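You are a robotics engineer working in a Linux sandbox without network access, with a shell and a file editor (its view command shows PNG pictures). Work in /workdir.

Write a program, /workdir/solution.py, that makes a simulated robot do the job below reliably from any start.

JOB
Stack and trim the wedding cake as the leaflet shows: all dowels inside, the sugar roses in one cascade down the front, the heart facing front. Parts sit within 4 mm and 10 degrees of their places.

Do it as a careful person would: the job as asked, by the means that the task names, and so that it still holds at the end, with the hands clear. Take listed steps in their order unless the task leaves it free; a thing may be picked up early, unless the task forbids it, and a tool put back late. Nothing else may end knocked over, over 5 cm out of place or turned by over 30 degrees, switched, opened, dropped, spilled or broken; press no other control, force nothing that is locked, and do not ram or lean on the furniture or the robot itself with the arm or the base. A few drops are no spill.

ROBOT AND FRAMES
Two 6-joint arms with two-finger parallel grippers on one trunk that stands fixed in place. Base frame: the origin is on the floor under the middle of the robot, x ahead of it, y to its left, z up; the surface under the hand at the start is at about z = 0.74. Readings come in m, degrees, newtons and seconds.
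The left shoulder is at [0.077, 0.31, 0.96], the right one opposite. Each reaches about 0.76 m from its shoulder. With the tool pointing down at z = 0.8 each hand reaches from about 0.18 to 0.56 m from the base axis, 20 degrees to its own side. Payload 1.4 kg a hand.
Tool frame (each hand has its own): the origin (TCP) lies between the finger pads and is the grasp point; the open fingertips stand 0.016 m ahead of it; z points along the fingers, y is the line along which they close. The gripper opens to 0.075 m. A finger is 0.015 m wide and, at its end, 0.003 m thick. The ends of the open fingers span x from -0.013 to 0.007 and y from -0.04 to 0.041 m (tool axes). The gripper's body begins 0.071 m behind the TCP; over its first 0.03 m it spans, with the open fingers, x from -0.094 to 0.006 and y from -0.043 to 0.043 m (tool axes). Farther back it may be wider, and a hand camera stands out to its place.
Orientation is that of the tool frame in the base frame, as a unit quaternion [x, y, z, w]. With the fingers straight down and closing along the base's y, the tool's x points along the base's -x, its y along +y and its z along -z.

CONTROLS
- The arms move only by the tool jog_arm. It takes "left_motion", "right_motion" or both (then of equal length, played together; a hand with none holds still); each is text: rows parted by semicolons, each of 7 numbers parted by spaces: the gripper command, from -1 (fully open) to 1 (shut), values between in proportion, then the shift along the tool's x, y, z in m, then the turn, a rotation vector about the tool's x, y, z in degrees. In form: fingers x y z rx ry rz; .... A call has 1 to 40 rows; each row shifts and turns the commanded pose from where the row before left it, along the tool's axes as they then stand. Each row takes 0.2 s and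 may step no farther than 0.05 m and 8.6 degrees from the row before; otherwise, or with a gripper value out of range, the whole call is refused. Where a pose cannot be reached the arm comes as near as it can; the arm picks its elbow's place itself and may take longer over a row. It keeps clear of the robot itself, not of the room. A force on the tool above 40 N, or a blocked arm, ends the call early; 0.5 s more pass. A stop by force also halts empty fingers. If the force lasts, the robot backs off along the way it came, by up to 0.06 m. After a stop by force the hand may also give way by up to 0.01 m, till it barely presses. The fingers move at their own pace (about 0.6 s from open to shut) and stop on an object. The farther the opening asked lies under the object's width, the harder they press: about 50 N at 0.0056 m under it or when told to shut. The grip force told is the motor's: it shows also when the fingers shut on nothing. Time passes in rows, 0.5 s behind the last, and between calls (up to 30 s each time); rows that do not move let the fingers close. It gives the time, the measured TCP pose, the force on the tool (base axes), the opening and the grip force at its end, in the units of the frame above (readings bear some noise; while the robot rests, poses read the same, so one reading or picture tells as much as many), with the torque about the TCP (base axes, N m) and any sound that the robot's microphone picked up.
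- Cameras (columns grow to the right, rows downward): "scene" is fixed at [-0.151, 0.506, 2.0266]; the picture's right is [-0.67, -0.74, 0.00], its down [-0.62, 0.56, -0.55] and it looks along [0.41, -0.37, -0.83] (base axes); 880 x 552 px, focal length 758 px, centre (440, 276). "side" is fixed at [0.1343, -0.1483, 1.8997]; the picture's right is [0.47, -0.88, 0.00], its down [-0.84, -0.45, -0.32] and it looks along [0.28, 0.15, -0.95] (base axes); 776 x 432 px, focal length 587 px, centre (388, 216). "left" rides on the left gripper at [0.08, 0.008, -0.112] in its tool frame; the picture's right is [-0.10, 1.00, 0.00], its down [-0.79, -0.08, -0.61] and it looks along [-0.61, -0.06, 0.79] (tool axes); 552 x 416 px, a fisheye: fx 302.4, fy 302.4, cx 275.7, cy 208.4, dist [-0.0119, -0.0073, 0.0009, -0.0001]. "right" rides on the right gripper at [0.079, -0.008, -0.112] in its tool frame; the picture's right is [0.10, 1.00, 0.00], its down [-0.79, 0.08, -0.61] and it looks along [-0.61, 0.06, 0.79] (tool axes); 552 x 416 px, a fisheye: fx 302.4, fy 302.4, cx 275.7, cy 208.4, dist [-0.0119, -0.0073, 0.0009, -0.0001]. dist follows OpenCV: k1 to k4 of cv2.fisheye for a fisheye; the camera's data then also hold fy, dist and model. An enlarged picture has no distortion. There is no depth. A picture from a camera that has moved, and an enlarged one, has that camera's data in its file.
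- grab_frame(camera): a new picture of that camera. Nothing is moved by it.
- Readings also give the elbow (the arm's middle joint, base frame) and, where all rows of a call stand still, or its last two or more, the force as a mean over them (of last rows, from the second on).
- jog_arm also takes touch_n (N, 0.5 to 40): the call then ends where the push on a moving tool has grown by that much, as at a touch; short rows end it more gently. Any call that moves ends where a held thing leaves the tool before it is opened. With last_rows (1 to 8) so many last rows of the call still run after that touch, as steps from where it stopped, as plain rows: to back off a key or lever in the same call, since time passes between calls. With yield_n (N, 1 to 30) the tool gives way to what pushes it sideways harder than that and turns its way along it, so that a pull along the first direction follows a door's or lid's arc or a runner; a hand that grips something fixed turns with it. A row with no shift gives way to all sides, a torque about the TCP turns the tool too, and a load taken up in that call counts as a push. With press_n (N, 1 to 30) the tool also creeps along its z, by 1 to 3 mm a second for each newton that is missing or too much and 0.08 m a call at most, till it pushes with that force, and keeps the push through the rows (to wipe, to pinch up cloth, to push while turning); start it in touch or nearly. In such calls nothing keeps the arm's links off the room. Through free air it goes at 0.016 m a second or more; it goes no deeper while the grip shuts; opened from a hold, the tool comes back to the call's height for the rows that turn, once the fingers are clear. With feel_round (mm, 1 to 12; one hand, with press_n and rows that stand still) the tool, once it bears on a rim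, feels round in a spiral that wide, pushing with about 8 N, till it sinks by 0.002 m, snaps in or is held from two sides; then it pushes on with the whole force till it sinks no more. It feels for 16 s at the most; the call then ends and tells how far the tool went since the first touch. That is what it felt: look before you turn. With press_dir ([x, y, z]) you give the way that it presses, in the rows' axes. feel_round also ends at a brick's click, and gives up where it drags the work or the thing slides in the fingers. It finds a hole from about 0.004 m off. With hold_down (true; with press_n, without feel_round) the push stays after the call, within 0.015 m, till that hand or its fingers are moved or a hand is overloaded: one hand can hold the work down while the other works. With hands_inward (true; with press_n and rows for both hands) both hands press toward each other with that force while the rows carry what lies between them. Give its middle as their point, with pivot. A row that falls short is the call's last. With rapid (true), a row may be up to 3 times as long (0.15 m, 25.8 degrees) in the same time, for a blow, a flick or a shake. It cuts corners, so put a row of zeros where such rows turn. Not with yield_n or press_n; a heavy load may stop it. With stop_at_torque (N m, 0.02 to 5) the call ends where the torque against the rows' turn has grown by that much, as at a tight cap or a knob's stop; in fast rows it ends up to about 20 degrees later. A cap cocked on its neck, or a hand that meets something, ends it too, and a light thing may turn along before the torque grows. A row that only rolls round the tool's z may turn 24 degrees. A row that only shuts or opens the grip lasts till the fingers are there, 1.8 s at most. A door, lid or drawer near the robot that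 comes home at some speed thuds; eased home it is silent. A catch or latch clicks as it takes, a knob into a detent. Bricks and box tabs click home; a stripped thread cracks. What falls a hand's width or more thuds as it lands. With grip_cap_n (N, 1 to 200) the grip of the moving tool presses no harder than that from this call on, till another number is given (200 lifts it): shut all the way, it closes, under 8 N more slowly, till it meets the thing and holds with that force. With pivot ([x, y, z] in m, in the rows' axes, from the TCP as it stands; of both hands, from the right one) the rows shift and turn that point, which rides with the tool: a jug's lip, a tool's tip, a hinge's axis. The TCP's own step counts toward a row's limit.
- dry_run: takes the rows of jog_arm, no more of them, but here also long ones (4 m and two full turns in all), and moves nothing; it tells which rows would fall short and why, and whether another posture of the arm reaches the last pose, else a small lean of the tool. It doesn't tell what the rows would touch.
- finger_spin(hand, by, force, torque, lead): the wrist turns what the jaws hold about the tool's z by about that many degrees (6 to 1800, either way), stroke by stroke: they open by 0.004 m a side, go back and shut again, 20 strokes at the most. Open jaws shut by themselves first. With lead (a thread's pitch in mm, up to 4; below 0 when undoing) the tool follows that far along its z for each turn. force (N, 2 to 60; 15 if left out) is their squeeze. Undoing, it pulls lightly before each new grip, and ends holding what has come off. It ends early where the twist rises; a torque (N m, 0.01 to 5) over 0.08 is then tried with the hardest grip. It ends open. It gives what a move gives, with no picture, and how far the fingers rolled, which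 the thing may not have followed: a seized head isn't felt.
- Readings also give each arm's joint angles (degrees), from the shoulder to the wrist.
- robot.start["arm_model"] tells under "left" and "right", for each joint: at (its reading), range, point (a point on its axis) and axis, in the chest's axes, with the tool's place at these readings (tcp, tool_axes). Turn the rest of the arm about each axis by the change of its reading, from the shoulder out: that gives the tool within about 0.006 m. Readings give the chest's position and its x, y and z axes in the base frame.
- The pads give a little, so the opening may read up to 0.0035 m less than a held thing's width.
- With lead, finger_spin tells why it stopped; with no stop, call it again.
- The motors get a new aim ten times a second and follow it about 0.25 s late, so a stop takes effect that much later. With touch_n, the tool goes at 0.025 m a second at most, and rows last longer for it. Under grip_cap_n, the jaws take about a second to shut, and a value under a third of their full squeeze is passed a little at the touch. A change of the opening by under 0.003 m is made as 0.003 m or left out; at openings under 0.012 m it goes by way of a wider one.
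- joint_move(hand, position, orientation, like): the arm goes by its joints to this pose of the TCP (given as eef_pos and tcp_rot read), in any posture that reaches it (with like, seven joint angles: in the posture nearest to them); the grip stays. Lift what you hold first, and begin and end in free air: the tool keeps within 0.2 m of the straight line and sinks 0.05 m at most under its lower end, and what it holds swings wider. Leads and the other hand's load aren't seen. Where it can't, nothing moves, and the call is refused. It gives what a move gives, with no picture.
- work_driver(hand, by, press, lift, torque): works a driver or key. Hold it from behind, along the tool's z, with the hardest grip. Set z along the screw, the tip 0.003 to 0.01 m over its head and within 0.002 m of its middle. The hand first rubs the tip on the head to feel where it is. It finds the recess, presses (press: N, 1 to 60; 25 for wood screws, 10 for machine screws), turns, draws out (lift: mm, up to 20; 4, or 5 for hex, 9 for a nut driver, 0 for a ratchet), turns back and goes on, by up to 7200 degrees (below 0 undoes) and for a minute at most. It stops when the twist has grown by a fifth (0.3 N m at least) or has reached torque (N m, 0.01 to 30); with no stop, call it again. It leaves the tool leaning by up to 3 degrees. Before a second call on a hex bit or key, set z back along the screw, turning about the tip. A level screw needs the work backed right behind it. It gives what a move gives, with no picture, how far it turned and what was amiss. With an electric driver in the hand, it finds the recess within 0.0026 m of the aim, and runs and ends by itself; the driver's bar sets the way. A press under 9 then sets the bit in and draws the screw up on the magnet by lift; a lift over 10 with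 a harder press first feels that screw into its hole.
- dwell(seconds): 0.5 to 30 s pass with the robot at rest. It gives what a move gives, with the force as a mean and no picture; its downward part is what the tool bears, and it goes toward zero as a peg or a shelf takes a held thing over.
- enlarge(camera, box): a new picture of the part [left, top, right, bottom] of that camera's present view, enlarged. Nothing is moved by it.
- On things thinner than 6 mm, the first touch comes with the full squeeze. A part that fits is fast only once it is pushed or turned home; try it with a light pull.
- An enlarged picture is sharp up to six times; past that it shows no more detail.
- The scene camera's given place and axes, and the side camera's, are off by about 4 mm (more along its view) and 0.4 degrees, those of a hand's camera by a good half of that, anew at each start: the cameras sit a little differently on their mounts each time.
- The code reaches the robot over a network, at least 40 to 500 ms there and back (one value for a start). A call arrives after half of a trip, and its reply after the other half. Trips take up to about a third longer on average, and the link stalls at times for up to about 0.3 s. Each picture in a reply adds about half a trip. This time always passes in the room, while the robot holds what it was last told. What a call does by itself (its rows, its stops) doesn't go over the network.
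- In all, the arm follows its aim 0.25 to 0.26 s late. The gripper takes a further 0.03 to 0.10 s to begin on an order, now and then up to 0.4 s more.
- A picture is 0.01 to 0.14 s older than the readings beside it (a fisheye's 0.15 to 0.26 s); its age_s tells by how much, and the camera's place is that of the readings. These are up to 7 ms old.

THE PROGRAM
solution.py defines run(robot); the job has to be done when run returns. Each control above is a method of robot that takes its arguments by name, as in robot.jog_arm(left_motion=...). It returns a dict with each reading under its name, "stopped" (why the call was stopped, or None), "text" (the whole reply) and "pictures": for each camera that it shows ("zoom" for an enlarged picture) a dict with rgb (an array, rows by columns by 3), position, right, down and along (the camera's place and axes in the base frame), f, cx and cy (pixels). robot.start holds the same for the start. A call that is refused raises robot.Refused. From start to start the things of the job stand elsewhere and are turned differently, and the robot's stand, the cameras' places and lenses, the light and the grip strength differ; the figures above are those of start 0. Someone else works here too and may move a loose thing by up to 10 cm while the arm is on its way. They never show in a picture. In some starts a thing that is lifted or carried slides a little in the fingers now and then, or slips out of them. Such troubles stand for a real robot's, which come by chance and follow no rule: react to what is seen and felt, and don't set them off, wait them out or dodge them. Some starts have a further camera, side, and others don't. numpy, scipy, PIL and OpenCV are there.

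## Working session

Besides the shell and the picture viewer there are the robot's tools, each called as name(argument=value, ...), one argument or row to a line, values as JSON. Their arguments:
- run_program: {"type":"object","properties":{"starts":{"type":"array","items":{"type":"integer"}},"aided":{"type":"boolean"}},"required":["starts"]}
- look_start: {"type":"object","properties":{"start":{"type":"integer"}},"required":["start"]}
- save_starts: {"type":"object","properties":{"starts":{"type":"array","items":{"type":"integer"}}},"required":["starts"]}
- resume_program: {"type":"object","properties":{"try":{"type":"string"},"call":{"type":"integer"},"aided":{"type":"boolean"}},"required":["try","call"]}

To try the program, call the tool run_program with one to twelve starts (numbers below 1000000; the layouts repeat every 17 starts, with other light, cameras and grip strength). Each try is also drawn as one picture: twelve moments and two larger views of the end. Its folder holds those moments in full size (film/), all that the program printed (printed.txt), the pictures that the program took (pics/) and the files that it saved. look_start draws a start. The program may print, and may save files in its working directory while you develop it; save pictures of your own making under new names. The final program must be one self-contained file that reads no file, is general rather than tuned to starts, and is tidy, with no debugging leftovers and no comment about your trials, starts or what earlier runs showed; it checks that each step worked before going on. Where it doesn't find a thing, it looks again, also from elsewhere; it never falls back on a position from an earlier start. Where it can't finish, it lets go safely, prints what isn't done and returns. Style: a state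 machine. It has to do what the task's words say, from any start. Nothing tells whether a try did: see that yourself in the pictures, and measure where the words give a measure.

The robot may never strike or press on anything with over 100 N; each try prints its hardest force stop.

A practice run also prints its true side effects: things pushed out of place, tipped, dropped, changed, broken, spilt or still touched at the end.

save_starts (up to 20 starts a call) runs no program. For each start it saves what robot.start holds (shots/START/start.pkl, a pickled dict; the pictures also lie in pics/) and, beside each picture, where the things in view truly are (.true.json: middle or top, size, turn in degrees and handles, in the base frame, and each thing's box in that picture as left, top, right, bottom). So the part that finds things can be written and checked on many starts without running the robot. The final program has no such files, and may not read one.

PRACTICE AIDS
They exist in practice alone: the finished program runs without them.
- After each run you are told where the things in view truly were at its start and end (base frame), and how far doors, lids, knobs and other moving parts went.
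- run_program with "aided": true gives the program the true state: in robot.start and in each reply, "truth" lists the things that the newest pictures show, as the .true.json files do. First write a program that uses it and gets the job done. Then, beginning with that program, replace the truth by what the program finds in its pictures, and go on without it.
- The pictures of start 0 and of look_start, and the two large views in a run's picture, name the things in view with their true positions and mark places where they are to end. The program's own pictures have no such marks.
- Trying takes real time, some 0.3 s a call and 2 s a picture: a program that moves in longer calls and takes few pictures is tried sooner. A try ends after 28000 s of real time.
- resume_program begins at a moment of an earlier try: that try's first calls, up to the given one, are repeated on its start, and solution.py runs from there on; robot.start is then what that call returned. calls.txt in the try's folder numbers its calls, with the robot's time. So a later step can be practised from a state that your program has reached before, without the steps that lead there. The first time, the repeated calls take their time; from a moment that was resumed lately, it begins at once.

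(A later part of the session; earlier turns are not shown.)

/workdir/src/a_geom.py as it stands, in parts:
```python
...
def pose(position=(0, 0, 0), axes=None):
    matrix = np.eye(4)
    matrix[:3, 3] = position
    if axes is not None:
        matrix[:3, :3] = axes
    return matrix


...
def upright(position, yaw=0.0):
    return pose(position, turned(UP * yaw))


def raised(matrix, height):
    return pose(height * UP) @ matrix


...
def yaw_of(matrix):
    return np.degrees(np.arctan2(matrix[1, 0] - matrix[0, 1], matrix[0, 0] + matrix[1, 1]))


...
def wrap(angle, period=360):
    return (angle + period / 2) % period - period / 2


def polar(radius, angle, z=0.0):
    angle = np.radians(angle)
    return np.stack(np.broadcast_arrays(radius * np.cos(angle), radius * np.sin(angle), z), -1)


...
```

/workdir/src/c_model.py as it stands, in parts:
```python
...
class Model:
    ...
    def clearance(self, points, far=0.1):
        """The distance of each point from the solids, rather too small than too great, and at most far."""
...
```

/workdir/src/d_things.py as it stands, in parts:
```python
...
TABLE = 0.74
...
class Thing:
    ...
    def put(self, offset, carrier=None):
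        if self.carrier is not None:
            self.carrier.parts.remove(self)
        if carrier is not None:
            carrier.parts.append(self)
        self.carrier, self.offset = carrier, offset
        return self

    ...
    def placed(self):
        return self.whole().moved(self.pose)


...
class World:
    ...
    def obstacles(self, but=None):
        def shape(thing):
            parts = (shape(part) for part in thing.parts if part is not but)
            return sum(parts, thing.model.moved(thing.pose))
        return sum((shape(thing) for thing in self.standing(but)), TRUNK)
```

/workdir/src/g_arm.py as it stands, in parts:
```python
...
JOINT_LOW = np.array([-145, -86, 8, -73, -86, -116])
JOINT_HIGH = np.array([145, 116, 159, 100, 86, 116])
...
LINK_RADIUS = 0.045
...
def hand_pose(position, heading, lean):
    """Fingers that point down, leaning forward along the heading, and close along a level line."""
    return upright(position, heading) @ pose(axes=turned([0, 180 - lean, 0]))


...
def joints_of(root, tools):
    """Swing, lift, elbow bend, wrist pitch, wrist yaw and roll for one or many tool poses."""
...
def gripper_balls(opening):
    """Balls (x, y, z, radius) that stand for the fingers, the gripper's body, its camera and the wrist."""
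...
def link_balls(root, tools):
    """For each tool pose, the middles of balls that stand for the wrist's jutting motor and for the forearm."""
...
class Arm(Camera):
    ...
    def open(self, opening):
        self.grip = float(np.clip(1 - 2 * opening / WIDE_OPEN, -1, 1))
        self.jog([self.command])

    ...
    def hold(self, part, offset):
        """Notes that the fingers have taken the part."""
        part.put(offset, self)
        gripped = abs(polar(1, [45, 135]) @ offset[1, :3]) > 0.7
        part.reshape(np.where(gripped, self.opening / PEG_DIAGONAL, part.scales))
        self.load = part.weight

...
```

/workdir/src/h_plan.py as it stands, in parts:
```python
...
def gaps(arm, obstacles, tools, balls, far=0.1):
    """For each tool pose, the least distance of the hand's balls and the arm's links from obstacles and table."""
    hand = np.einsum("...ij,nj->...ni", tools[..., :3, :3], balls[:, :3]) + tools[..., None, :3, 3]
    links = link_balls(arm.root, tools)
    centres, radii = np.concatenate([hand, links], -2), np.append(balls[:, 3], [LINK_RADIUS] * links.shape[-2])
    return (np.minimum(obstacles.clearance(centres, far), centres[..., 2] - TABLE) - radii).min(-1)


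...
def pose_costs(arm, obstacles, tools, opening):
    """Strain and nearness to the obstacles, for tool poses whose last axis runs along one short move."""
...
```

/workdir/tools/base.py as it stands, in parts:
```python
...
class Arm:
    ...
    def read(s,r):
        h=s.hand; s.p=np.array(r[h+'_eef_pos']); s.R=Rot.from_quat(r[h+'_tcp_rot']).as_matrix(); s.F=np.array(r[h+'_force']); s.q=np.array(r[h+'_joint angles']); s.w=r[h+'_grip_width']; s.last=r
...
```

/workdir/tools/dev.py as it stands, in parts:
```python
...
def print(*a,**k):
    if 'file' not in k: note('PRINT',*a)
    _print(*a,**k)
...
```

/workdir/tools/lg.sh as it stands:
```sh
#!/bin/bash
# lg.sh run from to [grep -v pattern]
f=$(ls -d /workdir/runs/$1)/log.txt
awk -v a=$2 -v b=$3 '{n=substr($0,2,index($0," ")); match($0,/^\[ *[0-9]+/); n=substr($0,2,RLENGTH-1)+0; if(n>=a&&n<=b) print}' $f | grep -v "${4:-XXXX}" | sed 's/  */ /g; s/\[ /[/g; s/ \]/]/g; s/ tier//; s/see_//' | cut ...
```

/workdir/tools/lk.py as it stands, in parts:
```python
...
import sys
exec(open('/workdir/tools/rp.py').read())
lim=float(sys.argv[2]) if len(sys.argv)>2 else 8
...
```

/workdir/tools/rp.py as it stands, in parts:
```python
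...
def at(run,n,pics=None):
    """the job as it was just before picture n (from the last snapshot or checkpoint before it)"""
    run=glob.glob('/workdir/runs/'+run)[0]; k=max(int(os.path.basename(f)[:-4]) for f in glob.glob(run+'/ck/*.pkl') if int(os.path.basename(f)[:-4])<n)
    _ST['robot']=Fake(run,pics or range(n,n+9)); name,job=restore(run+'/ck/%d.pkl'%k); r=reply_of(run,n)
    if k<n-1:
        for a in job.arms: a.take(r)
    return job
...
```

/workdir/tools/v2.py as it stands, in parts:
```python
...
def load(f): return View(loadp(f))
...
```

run_program(
  starts=[1033,1034,1035,1036,1037,1038,1039,1040,1041,1042,1043,1044],
)

```text
start 1033: the program ran to its end; ended at 1174 s after 690 calls; force stops 0; side effects: none; picture: runs/056_start1033/film.png
truly, at the start (base frame, m): long dowel middle [0.477, 0.302, 0.786], turned -79.0 degrees; long dowel middle [0.487, 0.253, 0.786], turned -79.0 degrees; long dowel middle [0.496, 0.204, 0.786], turned -79.0 degrees; long dowel middle [0.505, 0.155, 0.786], turned -79.0 degrees; medium cake tier middle [0.272, 0.156, 0.786], turned 89.0 degrees; short dowel middle [0.433, 0.269, 0.777], turned -79.0 degrees; short dowel middle [0.442, 0.22, 0.777], turned -79.0 degrees; short dowel middle [0.451, 0.17, 0.777], turned -79.0 degrees; small cake tier middle [0.396, -0.544, 0.78], turned -47.0 degrees; blue sugar rose middle [0.451, -0.249, 0.775], turned -99.0 degrees; pink sugar rose middle [0.441, -0.308, 0.775], turned -99.0 degrees; blue sugar rose middle [0.432, -0.367, 0.775], turned -99.0 degrees; pink sugar rose middle [0.393, -0.27, 0.775], turned -99.0 degrees; blue sugar rose middle [0.383, -0.329, 0.775], turned -99.0 degrees; heart topper middle [0.265, -0.412, 0.78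], turned 87.0 degrees; sugar flower block middle [0.415, -0.304, 0.754], turned -99.0 degrees
truly, at the end (base frame, m): long dowel middle [0.433, -0.082, 0.812], turned -129.0 degrees; long dowel middle [0.433, -0.017, 0.812], turned -110.0 degrees; long dowel middle [0.368, -0.083, 0.812], turned -122.0 degrees; long dowel middle [0.368, -0.017, 0.812], turned -106.0 degrees; medium cake tier middle [0.4, -0.05, 0.896], turned -88.0 degrees; short dowel middle [0.386, -0.025, 0.883], turned -133.0 degrees; short dowel middle [0.385, -0.075, 0.883], turned -149.0 degrees; short dowel middle [0.428, -0.048, 0.883], turned -81.0 degrees; small cake tier middle [0.4, -0.049, 0.952], turned 3.0 degrees; blue sugar rose middle [0.313, -0.055, 0.847], turned -110.0 degrees; pink sugar rose middle [0.321, -0.012, 0.847], turned -121.0 degrees; blue sugar rose middle [0.35, 0.023, 0.847], turned -120.0 degrees; pink sugar rose middle [0.344, -0.059, 0.909], turned -100.0 degrees; blue sugar rose middle [0.364, -0.095, 0.909], turned -19.0 degrees; heart topper middle [0.4, -0.049, 1.008], turned -87.0 degrees; sugar flower block middle [0.415, -0.304, 0.754], turned -99.0 degrees
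The cake is finished.

start 1034: the program ran to its end; ended at 986 s after 693 calls; force stops 0; side effects: none; picture: runs/056_start1034/film.png
truly, at the start (base frame, m): long dowel middle [0.598, 0.313, 0.786], turned -97.0 degrees; long dowel middle [0.592, 0.263, 0.786], turned -97.0 degrees; long dowel middle [0.585, 0.213, 0.786], turned -97.0 degrees; long dowel middle [0.579, 0.164, 0.786], turned -97.0 degrees; medium cake tier middle [0.352, 0.265, 0.786], turned 6.0 degrees; short dowel middle [0.545, 0.294, 0.777], turned -97.0 degrees; short dowel middle [0.539, 0.245, 0.777], turned -97.0 degrees; short dowel middle [0.532, 0.195, 0.777], turned -97.0 degrees; small cake tier middle [0.764, -0.307, 0.78], turned -170.0 degrees; blue sugar rose middle [0.557, -0.225, 0.775], turned -89.0 degrees; pink sugar rose middle [0.558, -0.285, 0.775], turned -89.0 degrees; blue sugar rose middle [0.559, -0.345, 0.775], turned -89.0 degrees; pink sugar rose middle [0.503, -0.256, 0.775], turned -89.0 degrees; blue sugar rose middle [0.504, -0.316, 0.775], turned -89.0 degrees; heart topper middle [0.414, -0.312, 0.78], turned 125.0 degrees; sugar flower block middle [0.531, -0.285, 0.754], turned -89.0 degrees
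truly, at the end (base frame, m): long dowel middle [0.483, -0.083, 0.812], turned -162.0 degrees; long dowel middle [0.482, -0.017, 0.812], turned -131.0 degrees; long dowel middle [0.417, -0.018, 0.812], turned -133.0 degrees; long dowel middle [0.417, -0.082, 0.812], turned -130.0 degrees; medium cake tier middle [0.45, -0.05, 0.896], turned -91.0 degrees; short dowel middle [0.435, -0.025, 0.883], turned -164.0 degrees; short dowel middle [0.478, -0.05, 0.883], turned -121.0 degrees; short dowel middle [0.435, -0.074, 0.883], turned -90.0 degrees; small cake tier middle [0.451, -0.049, 0.952], turned 178.0 degrees; blue sugar rose middle [0.362, -0.057, 0.847], turned -90.0 degrees; pink sugar rose middle [0.393, -0.054, 0.909], turned -65.0 degrees; blue sugar rose middle [0.414, -0.092, 0.909], turned -51.0 degrees; pink sugar rose middle [0.37, -0.012, 0.847], turned -109.0 degrees; blue sugar rose middle [0.4, 0.023, 0.847], turned -130.0 degrees; heart topper middle [0.45, -0.05, 1.008], turned -92.0 degrees; sugar flower block middle [0.529, -0.285, 0.754], turned -89.0 degrees
In step 'choose': no arm can bring the small tier on the medium tier.
In step 'choose': no arm can bring the small tier on the medium tier.
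In step 'choose': no arm can bring the small tier on the medium tier.
In step 'choose': no arm can bring the small tier on the medium tier.
In step 'choose': no arm can bring the small tier on the medium tier.
In step 'choose': no arm can bring the small tier on the medium tier.
In step 'choose': no arm can bring the small tier on the medium tier.
The cake is finished.

start 1035: the program ran to its end; ended at 833 s after 604 calls; force stops 0; side effects: none; picture: runs/056_start1035/film.png
truly, at the start (base frame, m): long dowel middle [0.555, 0.382, 0.786], turned -70.0 degrees; long dowel middle [0.572, 0.335, 0.786], turned -70.0 degrees; long dowel middle [0.588, 0.288, 0.786], turned -70.0 degrees; long dowel middle [0.605, 0.241, 0.786], turned -70.0 degrees; medium cake tier middle [0.373, 0.23, 0.786], turned -109.0 degrees; short dowel middle [0.516, 0.341, 0.777], turned -70.0 degrees; short dowel middle [0.533, 0.294, 0.777], turned -70.0 degrees; short dowel middle [0.55, 0.247, 0.777], turned -70.0 degrees; small cake tier middle [0.318, -0.101, 0.78], turned -5.0 degrees; blue sugar rose middle [0.491, -0.2, 0.775], turned -81.0 degrees; pink sugar rose middle [0.5, -0.26, 0.775], turned -81.0 degrees; blue sugar rose middle [0.51, -0.319, 0.775], turned -81.0 degrees; pink sugar rose middle [0.442, -0.239, 0.775], turned -81.0 degrees; blue sugar rose middle [0.452, -0.298, 0.775], turned -81.0 degrees; heart topper middle [0.575, -0.428, 0.78], turned 86.0 degrees; sugar flower block middle [0.474, -0.264, 0.754], turned -81.0 degrees
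truly, at the end (base frame, m): long dowel middle [0.532, -0.032, 0.812], turned -99.0 degrees; long dowel middle [0.532, 0.032, 0.812], turned -105.0 degrees; long dowel middle [0.467, -0.032, 0.812], turned -111.0 degrees; long dowel middle [0.467, 0.033, 0.812], turned -90.0 degrees; medium cake tier middle [0.5, 0.0, 0.896], turned -91.0 degrees; short dowel middle [0.529, 0.0, 0.883], turned -108.0 degrees; short dowel middle [0.486, -0.024, 0.883], turned -76.0 degrees; short dowel middle [0.486, 0.026, 0.883], turned -126.0 degrees; small cake tier middle [0.501, 0.001, 0.952], turned -1.0 degrees; blue sugar rose middle [0.45, 0.074, 0.847], turned -101.0 degrees; pink sugar rose middle [0.443, -0.004, 0.909], turned -70.0 degrees; blue sugar rose middle [0.463, -0.042, 0.909], turned -29.0 degrees; pink sugar rose middle [0.42, 0.038, 0.847], turned -105.0 degrees; blue sugar rose middle [0.412, -0.007, 0.847], turned -65.0 degrees; heart topper middle [0.501, 0.001, 1.008], turned 89.0 degrees; sugar flower block middle [0.473, -0.263, 0.754], turned -80.0 degrees
The cake is finished.

start 1036: the program ran to its end; ended at 867 s after 652 calls; force stops 0; side effects: none; picture: runs/056_start1036/film.png
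truly, at the start (base frame, m): long dowel middle [0.562, 0.363, 0.786], turned -80.0 degrees; long dowel middle [0.571, 0.313, 0.786], turned -80.0 degrees; long dowel middle [0.58, 0.264, 0.786], turned -80.0 degrees; long dowel middle [0.588, 0.215, 0.786], turned -80.0 degrees; medium cake tier middle [0.382, 0.274, 0.786], turned 109.0 degrees; short dowel middle [0.517, 0.329, 0.777], turned -80.0 degrees; short dowel middle [0.526, 0.28, 0.777], turned -80.0 degrees; short dowel middle [0.535, 0.231, 0.777], turned -80.0 degrees; small cake tier middle [0.309, -0.422, 0.78], turned 128.0 degrees; blue sugar rose middle [0.551, -0.231, 0.775], turned -84.0 degrees; pink sugar rose middle [0.557, -0.291, 0.775], turned -84.0 degrees; blue sugar rose middle [0.563, -0.351, 0.775], turned -84.0 degrees; pink sugar rose middle [0.5, -0.267, 0.775], turned -84.0 degrees; blue sugar rose middle [0.506, -0.326, 0.775], turned -84.0 degrees; heart topper middle [0.357, -0.157, 0.78], turned -176.0 degrees; sugar flower block middle [0.53, -0.294, 0.754], turned -84.0 degrees
truly, at the end (base frame, m): long dowel middle [0.484, -0.032, 0.812], turned -121.0 degrees; long dowel middle [0.419, 0.034, 0.812], turned -121.0 degrees; long dowel middle [0.484, 0.033, 0.812], turned -107.0 degrees; long dowel middle [0.419, -0.031, 0.812], turned -112.0 degrees; medium cake tier middle [0.452, 0.001, 0.896], turned -90.0 degrees; short dowel middle [0.437, 0.027, 0.883], turned -135.0 degrees; short dowel middle [0.481, 0.002, 0.883], turned -97.0 degrees; short dowel middle [0.438, -0.025, 0.883], turned -75.0 degrees; small cake tier middle [0.452, 0.001, 0.952], turned -180.0 degrees; blue sugar rose middle [0.403, 0.075, 0.847], turned -139.0 degrees; pink sugar rose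 middle [0.395, -0.006, 0.909], turned -82.0 degrees; blue sugar rose middle [0.415, -0.044, 0.909], turned -31.0 degrees; pink sugar rose middle [0.372, 0.04, 0.847], turned -109.0 degrees; blue sugar rose middle [0.364, -0.005, 0.847], turned -79.0 degrees; heart topper middle [0.452, 0.001, 1.008], turned -90.0 degrees; sugar flower block middle [0.528, -0.294, 0.754], turned -85.0 degrees
The cake is finished.

start 1037: the program ran to its end; ended at 1063 s after 716 calls; force stops 0; side effects: none; picture: runs/056_start1037/film.png
truly, at the start (base frame, m): long dowel middle [0.578, 0.251, 0.786], turned -82.0 degrees; long dowel middle [0.585, 0.202, 0.786], turned -82.0 degrees; long dowel middle [0.592, 0.152, 0.786], turned -82.0 degrees; long dowel middle [0.599, 0.103, 0.786], turned -82.0 degrees; medium cake tier middle [0.388, 0.21, 0.786], turned 90.0 degrees; short dowel middle [0.532, 0.219, 0.777], turned -82.0 degrees; short dowel middle [0.539, 0.17, 0.777], turned -82.0 degrees; short dowel middle [0.546, 0.12, 0.777], turned -82.0 degrees; small cake tier middle [0.375, -0.352, 0.78], turned -147.0 degrees; blue sugar rose middle [0.599, -0.29, 0.775], turned -96.0 degrees; pink sugar rose middle [0.592, -0.349, 0.775], turned -96.0 degrees; blue sugar rose middle [0.586, -0.409, 0.775], turned -96.0 degrees; pink sugar rose middle [0.542, -0.314, 0.775], turned -96.0 degrees; blue sugar rose middle [0.535, -0.373, 0.775], turned -96.0 degrees; heart topper middle [0.457, -0.537, 0.78], turned 138.0 degrees; sugar flower block middle [0.565, -0.346, 0.754], turned -96.0 degrees
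truly, at the end (base frame, m): long dowel middle [0.483, -0.132, 0.812], turned -120.0 degrees; long dowel middle [0.483, -0.067, 0.812], turned -112.0 degrees; long dowel middle [0.418, -0.133, 0.812], turned -117.0 degrees; long dowel middle [0.417, -0.067, 0.812], turned -108.0 degrees; medium cake tier middle [0.45, -0.1, 0.896], turned -88.0 degrees; short dowel middle [0.479, -0.098, 0.883], turned -103.0 degrees; short dowel middle [0.436, -0.076, 0.883], turned -134.0 degrees; short dowel middle [0.437, -0.126, 0.883], turned -44.0 degrees; small cake tier middle [0.451, -0.1, 0.952], turned -88.0 degrees; blue sugar rose middle [0.362, -0.107, 0.847], turned -101.0 degrees; pink sugar rose middle [0.393, -0.109, 0.909], turned -76.0 degrees; blue sugar rose middle [0.415, -0.146, 0.909], turned -25.0 degrees; pink sugar rose middle [0.371, -0.062, 0.847], turned -123.0 degrees; blue sugar rose middle [0.4, -0.027, 0.847], turned -130.0 degrees; heart topper middle [0.451, -0.099, 1.008], turned -87.0 degrees; sugar flower block middle [0.564, -0.347, 0.754], turned -96.0 degrees
In step 'enter': the small tier does not go in.
The cake is finished.

start 1038: the program ran to its end; ended at 857 s after 623 calls; force stops 0; side effects: none; picture: runs/056_start1038/film.png
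truly, at the start (base frame, m): long dowel middle [0.52, 0.478, 0.786], turned -85.0 degrees; long dowel middle [0.524, 0.428, 0.786], turned -85.0 degrees; long dowel middle [0.528, 0.378, 0.786], turned -85.0 degrees; long dowel middle [0.532, 0.328, 0.786], turned -85.0 degrees; medium cake tier middle [0.319, 0.457, 0.786], turned -129.0 degrees; short dowel middle [0.472, 0.449, 0.777], turned -85.0 degrees; short dowel middle [0.476, 0.399, 0.777], turned -85.0 degrees; short dowel middle [0.481, 0.349, 0.777], turned -85.0 degrees; small cake tier middle [0.381, -0.116, 0.78], turned -17.0 degrees; blue sugar rose middle [0.54, -0.088, 0.775], turned -92.0 degrees; pink sugar rose middle [0.538, -0.148, 0.775], turned -92.0 degrees; blue sugar rose middle [0.535, -0.208, 0.775], turned -92.0 degrees; pink sugar rose middle [0.485, -0.116, 0.775], turned -92.0 degrees; blue sugar rose middle [0.482, -0.176, 0.775], turned -92.0 degrees; heart topper middle [0.539, -0.322, 0.78], turned 102.0 degrees; dowel block middle [0.501, 0.401, 0.754], turned -85.0 degrees
truly, at the end (base frame, m): long dowel middle [0.433, 0.067, 0.812], turned -136.0 degrees; long dowel middle [0.432, 0.134, 0.812], turned -105.0 degrees; long dowel middle [0.367, 0.067, 0.812], turned -137.0 degrees; medium cake tier middle [0.4, 0.1, 0.896], turned -90.0 degrees; short dowel middle [0.386, 0.124, 0.883], turned -165.0 degrees; short dowel middle [0.429, 0.099, 0.883], turned -134.0 degrees; short dowel middle [0.385, 0.075, 0.883], turned -102.0 degrees; small cake tier middle [0.4, 0.1, 0.952], turned -1.0 degrees; blue sugar rose middle [0.312, 0.093, 0.847], turned -119.0 degrees; pink sugar rose middle [0.343, 0.093, 0.909], turned -100.0 degrees; blue sugar rose middle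 [0.362, 0.054, 0.909], turned -50.0 degrees; pink sugar rose middle [0.321, 0.138, 0.847], turned -90.0 degrees; blue sugar rose middle [0.351, 0.173, 0.847], turned -103.0 degrees; heart topper middle [0.4, 0.099, 1.008], turned -90.0 degrees; dowel block middle [0.5, 0.401, 0.754], turned -85.0 degrees; large cake tier middle [0.4, 0.1, 0.81], turned -90.0 degrees
The cake is finished.

start 1039: the program ran to its end; ended at 940 s after 716 calls; force stops 0; side effects: none; picture: runs/056_start1039/film.png
truly, at the start (base frame, m): long dowel middle [0.616, 0.224, 0.786], turned -100.0 degrees; long dowel middle [0.607, 0.175, 0.786], turned -100.0 degrees; long dowel middle [0.598, 0.126, 0.786], turned -100.0 degrees; long dowel middle [0.589, 0.077, 0.786], turned -100.0 degrees; medium cake tier middle [0.36, 0.12, 0.786], turned -84.0 degrees; short dowel middle [0.562, 0.208, 0.777], turned -100.0 degrees; short dowel middle [0.554, 0.159, 0.777], turned -100.0 degrees; short dowel middle [0.545, 0.11, 0.777], turned -100.0 degrees; small cake tier middle [0.315, -0.431, 0.78], turned -31.0 degrees; blue sugar rose middle [0.529, -0.319, 0.775], turned -115.0 degrees; pink sugar rose middle [0.504, -0.373, 0.775], turned -115.0 degrees; blue sugar rose middle [0.478, -0.427, 0.775], turned -115.0 degrees; pink sugar rose middle [0.468, -0.323, 0.775], turned -115.0 degrees; blue sugar rose middle [0.442, -0.377, 0.775], turned -115.0 degrees; heart topper middle [0.588, -0.499, 0.78], turned 169.0 degrees; large cake tier middle [0.45, -0.1, 0.81], turned -90.0 degrees
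truly, at the end (base frame, m): long dowel middle [0.418, -0.068, 0.812], turned -138.0 degrees; long dowel middle [0.418, -0.132, 0.812], turned -141.0 degrees; long dowel middle [0.483, -0.133, 0.812], turned -135.0 degrees; long dowel middle [0.483, -0.067, 0.812], turned -116.0 degrees; medium cake tier middle [0.45, -0.1, 0.896], turned -89.0 degrees; short dowel middle [0.479, -0.099, 0.883], turned -119.0 degrees; short dowel middle [0.436, -0.076, 0.883], turned -149.0 degrees; short dowel middle [0.436, -0.125, 0.883], turned -56.0 degrees; small cake tier middle [0.451, -0.1, 0.952], turned 92.0 degrees; blue sugar rose middle [0.362, -0.107, 0.847], turned -109.0 degrees; pink sugar rose middle [0.371, -0.062, 0.847], turned -128.0 degrees; blue sugar rose middle [0.4, -0.027, 0.847], turned -139.0 degrees; pink sugar rose middle [0.394, -0.109, 0.909], turned -100.0 degrees; blue sugar rose middle [0.414, -0.145, 0.909], turned -49.0 degrees; heart topper middle [0.451, -0.1, 1.008], turned -88.0 degrees; sugar flower block middle [0.477, -0.361, 0.754], turned -116.0 degrees
The cake is finished.

start 1040: the program ran to its end; ended at 830 s after 634 calls; force stops 0; side effects: none; picture: runs/056_start1040/film.png
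truly, at the start (base frame, m): long dowel middle [0.512, 0.267, 0.786], turned -76.0 degrees; long dowel middle [0.524, 0.219, 0.786], turned -76.0 degrees; long dowel middle [0.535, 0.17, 0.786], turned -76.0 degrees; long dowel middle [0.547, 0.122, 0.786], turned -76.0 degrees; medium cake tier middle [0.3, 0.215, 0.786], turned 161.0 degrees; short dowel middle [0.469, 0.231, 0.777], turned -76.0 degrees; short dowel middle [0.481, 0.183, 0.777], turned -76.0 degrees; short dowel middle [0.493, 0.134, 0.777], turned -76.0 degrees; small cake tier middle [0.364, -0.358, 0.78], turned 102.0 degrees; blue sugar rose middle [0.545, -0.265, 0.775], turned -81.0 degrees; pink sugar rose middle [0.555, -0.324, 0.775], turned -81.0 degrees; blue sugar rose middle [0.565, -0.383, 0.775], turned -81.0 degrees; pink sugar rose middle [0.497, -0.303, 0.775], turned -81.0 degrees; blue sugar rose middle [0.507, -0.362, 0.775], turned -81.0 degrees; heart topper middle [0.504, -0.502, 0.78], turned -68.0 degrees; sugar flower block middle [0.528, -0.328, 0.754], turned -81.0 degrees
truly, at the end (base frame, m): medium cake tier middle [0.4, -0.1, 0.896], turned -88.0 degrees; small cake tier middle [0.401, -0.1, 0.952], turned -179.0 degrees; blue sugar rose middle [0.313, -0.106, 0.847], turned -90.0 degrees; pink sugar rose middle [0.32, -0.062, 0.847], turned -96.0 degrees; blue sugar rose middle [0.351, -0.027, 0.847], turned -110.0 degrees; pink sugar rose middle [0.344, -0.108, 0.909], turned -68.0 degrees; blue sugar rose middle [0.364, -0.146, 0.909], turned -19.0 degrees; heart topper middle [0.4, -0.1, 1.008], turned 91.0 degrees; sugar flower block middle [0.527, -0.328, 0.754], turned -80.0 degrees; large cake tier middle [0.4, -0.1, 0.81], turned -90.0 degrees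; dowel block middle [0.504, 0.189, 0.754], turned -76.0 degrees
The cake is finished.

start 1041: the program ran to its end; ended at 818 s after 602 calls; force stops 0; side effects: none; picture: runs/056_start1041/film.png
truly, at the start (base frame, m): long dowel middle [0.618, 0.209, 0.786], turned -101.0 degrees; long dowel middle [0.609, 0.16, 0.786], turned -101.0 degrees; long dowel middle [0.6, 0.111, 0.786], turned -101.0 degrees; long dowel middle [0.591, 0.062, 0.786], turned -101.0 degrees; medium cake tier middle [0.323, 0.122, 0.786], turned -16.0 degrees; short dowel middle [0.565, 0.194, 0.777], turned -101.0 degrees; short dowel middle [0.555, 0.144, 0.777], turned -101.0 degrees; short dowel middle [0.546, 0.095, 0.777], turned -101.0 degrees; small cake tier middle [0.505, -0.52, 0.78], turned -160.0 degrees; blue sugar rose middle [0.447, -0.273, 0.775], turned -99.0 degrees; pink sugar rose middle [0.438, -0.332, 0.775], turned -99.0 degrees; blue sugar rose middle [0.429, -0.392, 0.775], turned -99.0 degrees; pink sugar rose middle [0.389, -0.295, 0.775], turned -99.0 degrees; blue sugar rose middle [0.38, -0.354, 0.775], turned -99.0 degrees; heart topper middle [0.602, -0.362, 0.78], turned -16.0 degrees; large cake tier middle [0.45, -0.1, 0.81], turned -90.0 degrees
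truly, at the end (base frame, m): long dowel middle [0.482, -0.068, 0.812], turned -132.0 degrees; long dowel middle [0.418, -0.132, 0.812], turned -140.0 degrees; long dowel middle [0.482, -0.132, 0.812], turned -139.0 degrees; long dowel middle [0.417, -0.067, 0.812], turned -130.0 degrees; medium cake tier middle [0.45, -0.101, 0.896], turned -90.0 degrees; short dowel middle [0.479, -0.101, 0.883], turned -119.0 degrees; short dowel middle [0.434, -0.076, 0.883], turned -135.0 degrees; short dowel middle [0.435, -0.126, 0.883], turned -59.0 degrees; small cake tier middle [0.45, -0.101, 0.952], turned -91.0 degrees; blue sugar rose middle [0.401, -0.027, 0.847], turned -140.0 degrees; pink sugar rose middle [0.372, -0.061, 0.847], turned -110.0 degrees; blue sugar rose middle [0.362, -0.106, 0.847], turned -80.0 degrees; pink sugar rose middle [0.391, -0.107, 0.909], turned -60.0 degrees; blue sugar rose middle [0.413, -0.145, 0.909], turned 1.0 degrees; heart topper middle [0.449, -0.101, 1.008], turned 90.0 degrees; sugar flower block middle [0.411, -0.328, 0.754], turned -99.0 degrees
The cake is finished.

start 1042: the program ran to its end; ended at 915 s after 611 calls; force stops 0; side effects: none; picture: runs/056_start1042/film.png
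truly, at the start (base frame, m): long dowel middle [0.589, 0.253, 0.786], turned -88.0 degrees; long dowel middle [0.59, 0.203, 0.786], turned -88.0 degrees; long dowel middle [0.592, 0.153, 0.786], turned -88.0 degrees; long dowel middle [0.593, 0.103, 0.786], turned -88.0 degrees; medium cake tier middle [0.38, 0.254, 0.786], turned -130.0 degrees; short dowel middle [0.54, 0.227, 0.777], turned -88.0 degrees; short dowel middle [0.541, 0.177, 0.777], turned -88.0 degrees; short dowel middle [0.542, 0.127, 0.777], turned -88.0 degrees; small cake tier middle [0.309, -0.436, 0.78], turned -84.0 degrees; blue sugar rose middle [0.591, -0.295, 0.775], turned -104.0 degrees; pink sugar rose middle [0.576, -0.353, 0.775], turned -104.0 degrees; blue sugar rose middle [0.561, -0.411, 0.775], turned -104.0 degrees; pink sugar rose middle [0.531, -0.31, 0.775], turned -104.0 degrees; blue sugar rose middle [0.516, -0.368, 0.775], turned -104.0 degrees; heart topper middle [0.384, -0.337, 0.78], turned -122.0 degrees; large cake tier middle [0.45, -0.1, 0.81], turned -90.0 degrees
truly, at the end (base frame, m): long dowel middle [0.418, -0.067, 0.812], turned -128.0 degrees; long dowel middle [0.483, -0.067, 0.812], turned -119.0 degrees; long dowel middle [0.418, -0.132, 0.812], turned -123.0 degrees; long dowel middle [0.483, -0.133, 0.812], turned -138.0 degrees; medium cake tier middle [0.451, -0.099, 0.896], turned -91.0 degrees; short dowel middle [0.48, -0.1, 0.883], turned -107.0 degrees; short dowel middle [0.436, -0.074, 0.883], turned -134.0 degrees; short dowel middle [0.436, -0.124, 0.883], turned -61.0 degrees; small cake tier middle [0.451, -0.099, 0.952], turned -1.0 degrees; blue sugar rose middle [0.363, -0.106, 0.847], turned -91.0 degrees; pink sugar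 rose middle [0.372, -0.061, 0.847], turned -121.0 degrees; blue sugar rose middle [0.402, -0.027, 0.847], turned -131.0 degrees; pink sugar rose middle [0.394, -0.104, 0.909], turned -80.0 degrees; blue sugar rose middle [0.413, -0.143, 0.909], turned -71.0 degrees; heart topper middle [0.451, -0.099, 1.008], turned -91.0 degrees; sugar flower block middle [0.548, -0.345, 0.754], turned -105.0 degrees
The cake is finished.

start 1043: the program ran to its end; ended at 892 s after 657 calls; force stops 0; side effects: none; picture: runs/056_start1043/film.png
truly, at the start (base frame, m): long dowel middle [0.549, 0.301, 0.786], turned -86.0 degrees; long dowel middle [0.552, 0.251, 0.786], turned -86.0 degrees; long dowel middle [0.556, 0.201, 0.786], turned -86.0 degrees; long dowel middle [0.559, 0.151, 0.786], turned -86.0 degrees; medium cake tier middle [0.324, 0.238, 0.786], turned -18.0 degrees; short dowel middle [0.501, 0.272, 0.777], turned -86.0 degrees; short dowel middle [0.504, 0.223, 0.777], turned -86.0 degrees; short dowel middle [0.507, 0.173, 0.777], turned -86.0 degrees; small cake tier middle [0.374, -0.364, 0.78], turned 82.0 degrees; blue sugar rose middle [0.532, -0.226, 0.775], turned -76.0 degrees; pink sugar rose middle [0.546, -0.285, 0.775], turned -76.0 degrees; blue sugar rose middle [0.56, -0.343, 0.775], turned -76.0 degrees; pink sugar rose middle [0.487, -0.268, 0.775], turned -76.0 degrees; blue sugar rose middle [0.501, -0.326, 0.775], turned -76.0 degrees; heart topper middle [0.251, -0.439, 0.78], turned 58.0 degrees; sugar flower block middle [0.52, -0.291, 0.754], turned -76.0 degrees
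truly, at the end (base frame, m): long dowel middle [0.368, -0.017, 0.812], turned -141.0 degrees; long dowel middle [0.433, -0.082, 0.812], turned -124.0 degrees; long dowel middle [0.432, -0.018, 0.812], turned -108.0 degrees; long dowel middle [0.368, -0.082, 0.812], turned -123.0 degrees; medium cake tier middle [0.401, -0.049, 0.896], turned -91.0 degrees; short dowel middle [0.387, -0.023, 0.883], turned -137.0 degrees; short dowel middle [0.385, -0.074, 0.883], turned -169.0 degrees; short dowel middle [0.43, -0.05, 0.883], turned -108.0 degrees; small cake tier middle [0.401, -0.049, 0.952], turned 180.0 degrees; blue sugar rose middle [0.362, -0.093, 0.909], turned -31.0 degrees; pink sugar rose middle [0.342, -0.054, 0.909], turned -67.0 degrees; blue sugar rose middle [0.352, 0.023, 0.847], turned -109.0 degrees; pink sugar rose middle [0.321, -0.011, 0.847], turned -100.0 degrees; blue sugar rose middle [0.312, -0.056, 0.847], turned -71.0 degrees; heart topper middle [0.4, -0.049, 1.008], turned -90.0 degrees; sugar flower block middle [0.519, -0.291, 0.754], turned -76.0 degrees
The cake is finished.

start 1044: the program ran to its end; ended at 815 s after 628 calls; force stops 0; side effects: none; picture: runs/056_start1044/film.png
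truly, at the start (base frame, m): long dowel middle [0.527, 0.374, 0.786], turned -93.0 degrees; long dowel middle [0.524, 0.324, 0.786], turned -93.0 degrees; long dowel middle [0.522, 0.274, 0.786], turned -93.0 degrees; long dowel middle [0.519, 0.224, 0.786], turned -93.0 degrees; medium cake tier middle [0.352, 0.268, 0.786], turned -174.0 degrees; short dowel middle [0.476, 0.352, 0.777], turned -93.0 degrees; short dowel middle [0.473, 0.302, 0.777], turned -93.0 degrees; short dowel middle [0.471, 0.252, 0.777], turned -93.0 degrees; small cake tier middle [0.392, -0.224, 0.78], turned -102.0 degrees; blue sugar rose middle [0.573, -0.135, 0.775], turned -91.0 degrees; pink sugar rose middle [0.572, -0.195, 0.775], turned -91.0 degrees; blue sugar rose middle [0.571, -0.255, 0.775], turned -91.0 degrees; pink sugar rose middle [0.518, -0.164, 0.775], turned -91.0 degrees; blue sugar rose middle [0.517, -0.224, 0.775], turned -91.0 degrees; heart topper middle [0.615, -0.325, 0.78], turned -160.0 degrees; large cake tier middle [0.4, 0.05, 0.81], turned -90.0 degrees
truly, at the end (base frame, m): long dowel middle [0.432, 0.017, 0.812], turned -135.0 degrees; long dowel middle [0.433, 0.082, 0.812], turned -137.0 degrees; long dowel middle [0.367, 0.083, 0.812], turned -120.0 degrees; long dowel middle [0.367, 0.018, 0.812], turned -130.0 degrees; medium cake tier middle [0.4, 0.05, 0.896], turned -90.0 degrees; short dowel middle [0.429, 0.05, 0.883], turned -134.0 degrees; short dowel middle [0.385, 0.075, 0.883], turned -150.0 degrees; short dowel middle [0.386, 0.025, 0.883], turned 179.0 degrees; small cake tier middle [0.4, 0.05, 0.952], turned -91.0 degrees; blue sugar rose middle [0.311, 0.043, 0.847], turned -100.0 degrees; pink sugar rose middle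 [0.321, 0.088, 0.847], turned -120.0 degrees; blue sugar rose middle [0.363, 0.006, 0.909], turned -50.0 degrees; pink sugar rose middle [0.343, 0.044, 0.909], turned -100.0 degrees; blue sugar rose middle [0.35, 0.123, 0.847], turned -110.0 degrees; heart topper middle [0.4, 0.05, 1.008], turned -92.0 degrees; dowel block middle [0.498, 0.301, 0.754], turned -93.0 degrees
The cake is finished.
```

```bash
cd /workdir; grep -nE "small|PRINT|cpu" runs/056_start1034/log.txt | sed -E 's/  */ /g' | cut -c1-170 | head -70
```

```text
3:[ 6 0] search scene small tier (array([ 763.7, -304.6, 796. ]), 100) q 0.98
493:[375 476] PRINT In step 'choose': no arm can bring the small tier on the medium tier.
497:[379 490] search scene small tier (array([ 763.7, -304.8, 796. ]), 100) q 0.98
499:[379 490] PRINT In step 'choose': no arm can bring the small tier on the medium tier.
502:[382 499] search scene small tier (array([ 763.7, -304.8, 796. ]), 100) q 0.98
504:[382 499] PRINT In step 'choose': no arm can bring the small tier on the medium tier.
507:[385 508] search scene small tier (array([ 763.8, -304.5, 796. ]), 10) q 0.98
509:[385 508] PRINT In step 'choose': no arm can bring the small tier on the medium tier.
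512:[388 517] search scene small tier (array([ 763.8, -304.5, 796. ]), 10) q 0.98
514:[388 517] PRINT In step 'choose': no arm can bring the small tier on the medium tier.
517:[391 526] search scene small tier (array([ 763.7, -304.8, 796. ]), 100) q 0.98
519:[391 526] PRINT In step 'choose': no arm can bring the small tier on the medium tier.
522:[394 535] search scene small tier (array([ 763.6, -304.9, 796. ]), 100) q 0.98
524:[394 535] PRINT In step 'choose': no arm can bring the small tier on the medium tier.
527:[397 544] search scene small tier (array([ 764. , -304.5, 796. ]), 10) q 0.98
529:[397 544] plan small tier False right 13.7 [-34.7 72. ] 0
532:[399 556] locate right small tier q 0.96 [-0. 0. -0.] [-0. 0. 10.1] at [ 762.5 -313. 796. ] 10.8 corr [-1.1 -5.9 -4.1] [-0.1 0.9 -0.8]
535:[402 560] register right small tier q 0.89 [ 0.1 -0.1 -0.1] [ 0.1 0. -0.1]
537:[404 562] register right small tier q 0.90 [ 0.3 -0.5 0.3] [ 0.1 0.1 -0. ]
540:[406 564] register right small tier q 0.91 [-0. -0.4 -0.4] [ 0.1 0.2 -0. ]
555:[424 602] locate right small tier q 0.97 [ 0.5 0.4 -0.4] [ 0. -0.5 5.7] at [328.5 214.3 796. ] 75.2 corr [-1.4 -4.3 -6.5] [-0.1 1.1 -1.2]
557:[424 602] plan small tier True left 2.1 [30.2 44. ] 0
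561:[427 614] locate left small tier q 0.93 [ 0.6 0.4 -0.9] [ 0.5 -0.9 2.2] at [334. 215.8 796. ] 75.0 corr [-4. 0. -4.5] [-0.2 1.6 3.9]
564:[430 621] register left small tier q 0.95 [-1.4 0.8 -1.7] [0.5 0.2 0.1]
566:[432 623] register left small tier q 0.91 [-0. 0.2 -0.1] [-0.1 0. 0.1]
569:[434 624] register left small tier q 0.92 [ 0.2 0.3 -0.2] [-0.1 0.1 0. ]
907:[693 986] PRINT The cake is finished.
908:[693 986] cpu 148
```

```bash
cd /workdir && python tools/sm.py '056*' | grep -E "^#|<|\*|e[2-9]|n[0-9][0-9]" | cut -c1-200; grep -h cpu runs/056*/log.txt | tr '\n' ' '
```

```text
# 056_start1033
11 lod L [-0.7 -0.5 -4.9] t0.7 y-2.0 n17 e2 q92/95/72/90 h0.54@0.9
221 met* L  n0 e0 q99/99/99/99 
383 shd L [-0.3 -0.1 -8.1] t0.6 y-1.5 n10 e1 q95/96/62/90 seek7 h0.62@0.9
652 heT R [0.3 -0.1 -8.4] t1.7 y-0.2 n5 e1 q87/80/81/77 h0.74@0.1 <690 The cake is finished.>
# 056_start1034
16 lod L [-0.2 -0.1 -9.7] t1.4 y-0.3 n19 e4 q82/79/89/88 h0.62@0.9
127 lod L [-0.6 -0.3 -5.7] t0.3 y-0.4 n13 e2 q92/85/69/75 seek2 h0.62@1.0
339 shd L [0.3 0.1 -6.4] t1.3 y0.6 n5 e1 q86/88/41/88 seek5 h0.62@0.8 <375 In step 'choose': no arm can bring the small tier on the medium tier.> <379 In step 'choose': no arm can bring the small tier
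397 smt* R  n0 e0 q99/99/99/99 
659 heT R [-0.2 -0.4 -6.1] t0.3 y0.5 n4 e1 q86/66/82/78 h0.75@-0.2 <693 The cake is finished.>
# 056_start1035
568 heT R [0.4 0.1 -10.7] t0.5 y0.4 n4 e1 q83/89/66/86 seek1 h0.83@0.1 <604 The cake is finished.>
# 056_start1036
156 met* L  n0 e0 q99/99/99/99 
384 blr* R [0.4 0.4 -7.9] t0.2 y-0.1 n4 e1 q90/87/76/80 h0.59@-0.7
451 pir R [-0.2 0.3 -6.8] t1.1 y0.2 n11 e2 q74/83/76/79 h0.46@-0.5
615 heT R [-0.5 -0.2 -10.2] t0.3 y-0.2 n5 e1 q82/80/78/80 h0.79@0.0 <652 The cake is finished.>
# 056_start1037
178 met* L  n0 e0 q99/99/99/99 
361 smt R [1.5 -0.7 -1.2] t0.2 y-0.8 n22 e6 q59/89/82/88 <437 In step 'enter': the small tier does not go in.> h0.93@-0.3
504 pir R [-0.5 -0. -7.2] t0.4 y-0.0 n8 e2 q68/70/70/82 h0.47@0.1
678 heT R [0.1 0.4 -6.8] t1.0 y0.1 n5 e1 q79/84/77/77 h0.76@0.2 <716 The cake is finished.>
# 056_start1038
126 lod L [-0. 0.3 -9.2] t1.8 y-0.9 n9 e2 q94/95/80/86 h0.54@0.9
174 met L [0.7 0.7 -2. ] t0.5 y0.7 n10 e2 q65/87/30/67 seek9 h0.70@0.3
570 heF* R  n0 e0 q99/99/99/99 
586 heT R [-0.1 -0.2 -6. ] t0.3 y0.1 n5 e1 q84/82/82/76 h0.74@-0.1 <623 The cake is finished.>
# 056_start1039
55 lod L [-0.8 0.3 -10.6] t1.1 y-0.9 n10 e1 q95/93/84/84 h0.26@2.9
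106 lod L [-0. -0.2 -7.4] t0.1 y0.7 n13 e2 q94/88/92/94 h0.22@3.0
166 lod L [0.7 -0.2 -5.8] t0.2 y1.1 n9 e2 q95/94/86/89 h0.54@0.9
356 shd L [0. 0.1 -10.2] t1.7 y0.2 n9 e2 q93/88/59/81 seek4 h0.15@19.4
485 pir R [0.4 -0.3 -7.8] t0.0 y-0.2 n11 e2 q71/83/71/82 h0.34@-0.2
539 blr R [-1. -0.6 -7.5] t1.3 y0.2 n11 e2 q84/92/77/77 h0.46@-0.0
668 heT R [-0.3 -0.1 -8. ] t0.8 y-0.0 n8 e1 q76/75/83/78 h0.75@-0.0 <716 The cake is finished.>
# 056_start1040
172 met* L  n0 e0 q99/99/99/99 
600 heT R [-0.5 -0.3 -8.6] t0.3 y0.4 n4 e1 q79/77/84/83 h0.75@0.1 <634 The cake is finished.>
# 056_start1041
334 smt R [0.1 -0. -1.7] t0.9 y-0.5 n10 e2 q82/90/86/92 h0.95@0.0
568 heT R [-0.5 0.1 -8. ] t0.2 y0.2 n4 e1 q83/85/79/83 h0.72@-0.0 <602 The cake is finished.>
# 056_start1042
461 blr R [0.2 -0.3 -8.3] t0.9 y-1.2 n9 e2 q77/82/76/84 seek1 h0.48@0.3
575 heT R [-0.2 -0.4 -8. ] t1.4 y-0.1 n4 e1 q80/81/81/81 h0.76@-0.1 <611 The cake is finished.>
# 056_start1043
109 lod L [-0.3 0.5 -9.1] t1.2 y-0.2 n18 e2 q94/96/85/83 h0.15@15.8
499 blr R [-0.6 -0.6 -8.5] t0.3 y0.1 n12 e2 q80/84/78/80 h0.40@-0.2
622 heT R [-0.5 0.4 -7.7] t0.3 y-0.2 n4 e1 q90/91/83/77 h0.76@0.1 <657 The cake is finished.>
# 056_start1044
177 met* L  n0 e0 q99/99/99/99 
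351 smt R [0.2 -0.1 -2.3] t0.8 y0.3 n8 e2 q82/88/83/87 h0.58@-0.6
589 heT R [-0.3 0.3 -6.4] t0.6 y0.6 n5 e1 q82/81/66/80 seek1 h0.75@-0.5 <628 The cake is finished.>
[690  1174] cpu 73 [693   986] cpu 148 [604   833] cpu 81 [652   867] cpu 90 [716  1063] cpu 84 [623   857] cpu 77 [716   940] cpu 90 [634   830] cpu 68 [602   818] cpu 86 [611   915] cpu 73 [657   892] cpu 89 [628   815] cpu 80 
```

```bash
cd /workdir && cat > tools/mh2.py <<'E'
import sys
exec(open('/workdir/tools/rp.py').read())
np.set_printoptions(precision=0)
job=at(sys.argv[1],int(sys.argv[2])); W=job.world; part=getattr(W,sys.argv[3]); hold=part.holds[0]
if part.offset is None: part.put(upright([0.7637,-0.3046,0.796],100))
print(part.place*1000,yaw_of(part.pose),[a.root*1000 for a in job.arms],'leaflet',W.leaflet.place*1000,yaw_of(W.leaflet.pose))
arm=job.arms[1]; leans=np.arange(52,92,4); print('leans        ',leans)
for heading in hold.headings:
    if abs(wrap(heading+yaw_of(part.pose)))>80: continue
    T=np.array([part.pose@hand_pose(polar(-hold.short,heading,hold.height),heading,l) for l in leans]); j=joints_of(arm.root,T)
    room=np.minimum(j-JOINT_LOW,JOINT_HIGH-j)
    print('  h %4.0f'%wrap(heading+yaw_of(part.pose)),'bend',j[:,2],'room',room.min(-1),'joint',room.argmin(-1))
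    O=W.obstacles(part); B=gripper_balls(hold.opening); c=np.einsum("...ij,nj->...ni",T[:,:3,:3],B[:,:3])+T[:,None,:3,3]
    print('         hand',(O.clearance(c)-B[:,3]).min(-1)*1000,'table',(c[...,2]-TABLE-B[:,3]).min(-1)*1000,'own',(part.placed().clearance(c)-B[:,3])[:,[i for i in range(len(B)) if B[i,2]<-0.004]].min(-1)*1000)
    L=link_balls(arm.root,T); print('         links',(O.clearance(L)-LINK_RADIUS).min(-1)*1000,'table',(L[...,2]-TABLE-LINK_RADIUS).min(-1)*1000, 'cost',pose_costs(arm,O,np.stack([T,raised(T,0.03)],-3),hold.opening))
E
python tools/mh2.py 056_start1034 375 small; for r in $(ls -d runs/*_start* | awk -F'start' '$2%17==14'); do echo $r $(grep -h "plan small" $r/log.txt 2>/dev/null | head -2 | cut -c1-70); done
```

```text
[ 764. -305.  796.] 99.8221595306527 [array([ 60., 300., 960.]), array([  60., -300.,  960.])] leaflet [664.  14. 741.] -0.9552195915962369
leans         [52 56 60 64 68 72 76 80 84 88]
  h  -35 bend [ 0.  0.  0.  0. 16. 25. 31. 34. 36. 36.] room [-8. -8. -8. -8.  8. 17. 23. 26. 28. 28.] joint [2 2 2 2 2 2 2 2 2 2]
         hand [22. 17. 11.  6. -0.  1.  3.  5.  8. 11.] table [ 54.  44.  34.  24.  15.   5.  -4. -13. -22. -30.] own [13. 13. 13. 13. 13. 13. 13. 12. 12. 12.]
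         links [27. 35. 42. 48. 54. 55. 55. 55. 49. 30.] table [211. 202. 192. 182. 170. 154. 138. 121. 103.  84.] cost [inf inf inf inf inf inf inf inf inf inf]
  h   55 bend [0. 0. 0. 0. 0. 0. 0. 0. 0. 0.] room [-8. -8. -8. -8. -8. -8. -8. -8. -8. -8.] joint [2 2 2 2 2 2 2 2 2 2]
         hand [48. 48. 48. 48. 48. 48. 48. 48. 48. 48.] table [ 54.  44.  34.  24.  15.   5.  -4. -13. -22. -30.] own [13. 13. 13. 13. 13. 13. 13. 12. 12. 12.]
         links [55. 55. 55. 55. 55. 55. 55. 55. 55. 55.] table [201. 197. 192. 187. 181. 170. 153. 134. 112.  88.] cost [inf inf inf inf inf inf inf inf inf inf]
runs/039_start116 [408 523] plan small tier True right 7.9 [-34.9 72. ] 180
runs/041_start116 [ 73 94] plan small tier False right 8.1 [-34.9 68. ] 90 [ 99 144] plan small tier True right 0.7 [ 1.8 44. ] 90
runs/042_start116 [359 504] plan small tier False right 8.1 [-34.9 68. ] 90 [393 567] plan small tier True right 0.6 [ 0.2 44. ] 90
runs/043_start116 [ 64 92] plan small tier False right 8.1 [-34.9 68. ] 90 [104 164] plan small tier True right 0.6 [ 0.3 44. ] 180
runs/044_start218 [318 480] plan small tier False right 8.5 [-35.8 68. ] 90 [348 549] plan small tier True right 0.1 [60.8 32. ] 90
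runs/045_start235 [338 465] plan small tier False right 11.9 [-34.6 72. ] 90 [370 529] plan small tier True right 0.1 [63. 32.] 0
runs/056_start1034 [397 544] plan small tier False right 13.7 [-34.7 72. ] 0 [424 602] plan small tier True left 2.1 [30.2 44. ] 0
```

```bash
cd /workdir && python tools/ovm.py 3 520 056_start1034:399,402,406 && W=150 tools/lg.sh 056_start1034 397 430 "register|SEEK" | cut -c1-150; python - <<'E'
import pickle,glob,numpy as np
R=np.array([np.add(s["chest position"],[*s["arm_model"]['right']["point"][0][:2],0]) for s in (pickle.load(open(f,'rb')) for f in glob.glob('/workdir/shots/*/start.pkl'))]); print(len(R),R.min(0),R.max(0))
E
```

```text
[397 544] search scene small (array([764. , -304.5, 796.]), 10) q 0.98
[397 544] ===== choose
[397 544] plan small False right 13.7 [-34.7 72.] 0
[397 544] ===== approach
[398 556] go right 1 [749.8 -318.6 865.] [-34.7 72.] err [-0.3 -0.1 8.1] 0.2 w 75.0
[399 556] locate right small q 0.96 [-0. 0. -0.] [-0. 0. 10.1] at [762.5 -313. 796.] 10.8 corr [-1.1 -5.9 -4.1] [-0.1 0.9 -0.8]
[399 556] ===== grip
[401 560] go right 1 [762.5 -313. 841.] [-34.2 72.] err [0.4 0.7 0.7] 0.5 w 34.1
[402 560] register right small q 0.89 [0.1 -0.1 -0.1] [0.1 0. -0.1]
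[403 562] go right 1 [762.5 -313. 823.] [-34.2 72.] err [1.2 0.7 3.9] 0.8 w 34.1
[404 562] register right small q 0.90 [0.3 -0.5 0.3] [0.1 0.1 -0.]
[404 562] grasp miss [-10.1 1.5 -3.3]
[405 564] go right 1 [762.5 -313. 816.] [-34.2 72.] err [-0.5 1.3 -1.8] 0.4 w 34.1
[406 564] register right small q 0.91 [-0. -0.4 -0.4] [0.1 0.2 -0.]
[406 564] grasp miss [1.8 1.2 -0.9]
[407 566] close right w 14.6 1.9
[409 569] close right w 14.6 2.6
[411 572] close right w 14.3 3.6
[413 574] close right w 14.3 3.5
[415 577] close right w 13.6 6.8
[416 578] close right w 13.6 6.7
[417 580] go right 1 [763.3 -311.3 826.9] [-34.2 72.] err [-0.9 0. -10.1] 0.5 w 13.6 F [5.1 1.3 -3.6]
[417 580] ===== set_down
[419 595] go right 6 [329.8 209.9 834.9] [30. 72.] err [-2.5 -2.6 -6.4] 1.5 w 13.3
[420 596] go right 1 [329.8 209.9 815.9] [30. 72.] err [-0.3 5. 6.5] 1.3 w 13.3 F [-1.8 -4.5 1.3]
[420 596] ===== release
[423 602] go right 1 [331.2 219. 888.8] [30.3 74.] err [0.8 1.8 -1.9] 0.2 w 34.4
[423 602] ===== check
[424 602] locate right small q 0.97 [0.5 0.4 -0.4] [0. -0.5 5.7] at [328.5 214.3 796.] 75.2 corr [-1.4 -4.3 -6.5] [-0.1 1.1 -1.2]
[424 602] ===== choose
[424 602] plan small True left 2.1 [30.2 44.] 0
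[424 602] ===== approach
[425 609] go right 6 [270. -440. 1040.] [25. 15.] err [1.6 -2.1 0.4] 0.2 w 34.4
[426 614] go left 6 [279. 164.8 885.] [30.2 44.] err [0.8 -4.5 2.1] 1.0 w 75.0
[427 614] locate left small q 0.93 [0.6 0.4 -0.9] [0.5 -0.9 2.2] at [334. 215.8 796.] 75.0 corr [-4. 0. -4.5] [-0.2 1.6 3.9]
[427 614] ===== grip
[429 621] go left 6 [334. 215.8 841.] [30. 44.] err [-1.3 -0.7 0.1] 0.3 w 35.0
[430 621] register left small q 0.95 [-1.4 0.8 -1.7] [0.5 0.2 0.1]
17 [ 0.0598 -0.3001  0.9598] [ 0.0601 -0.2998  0.9601]
```

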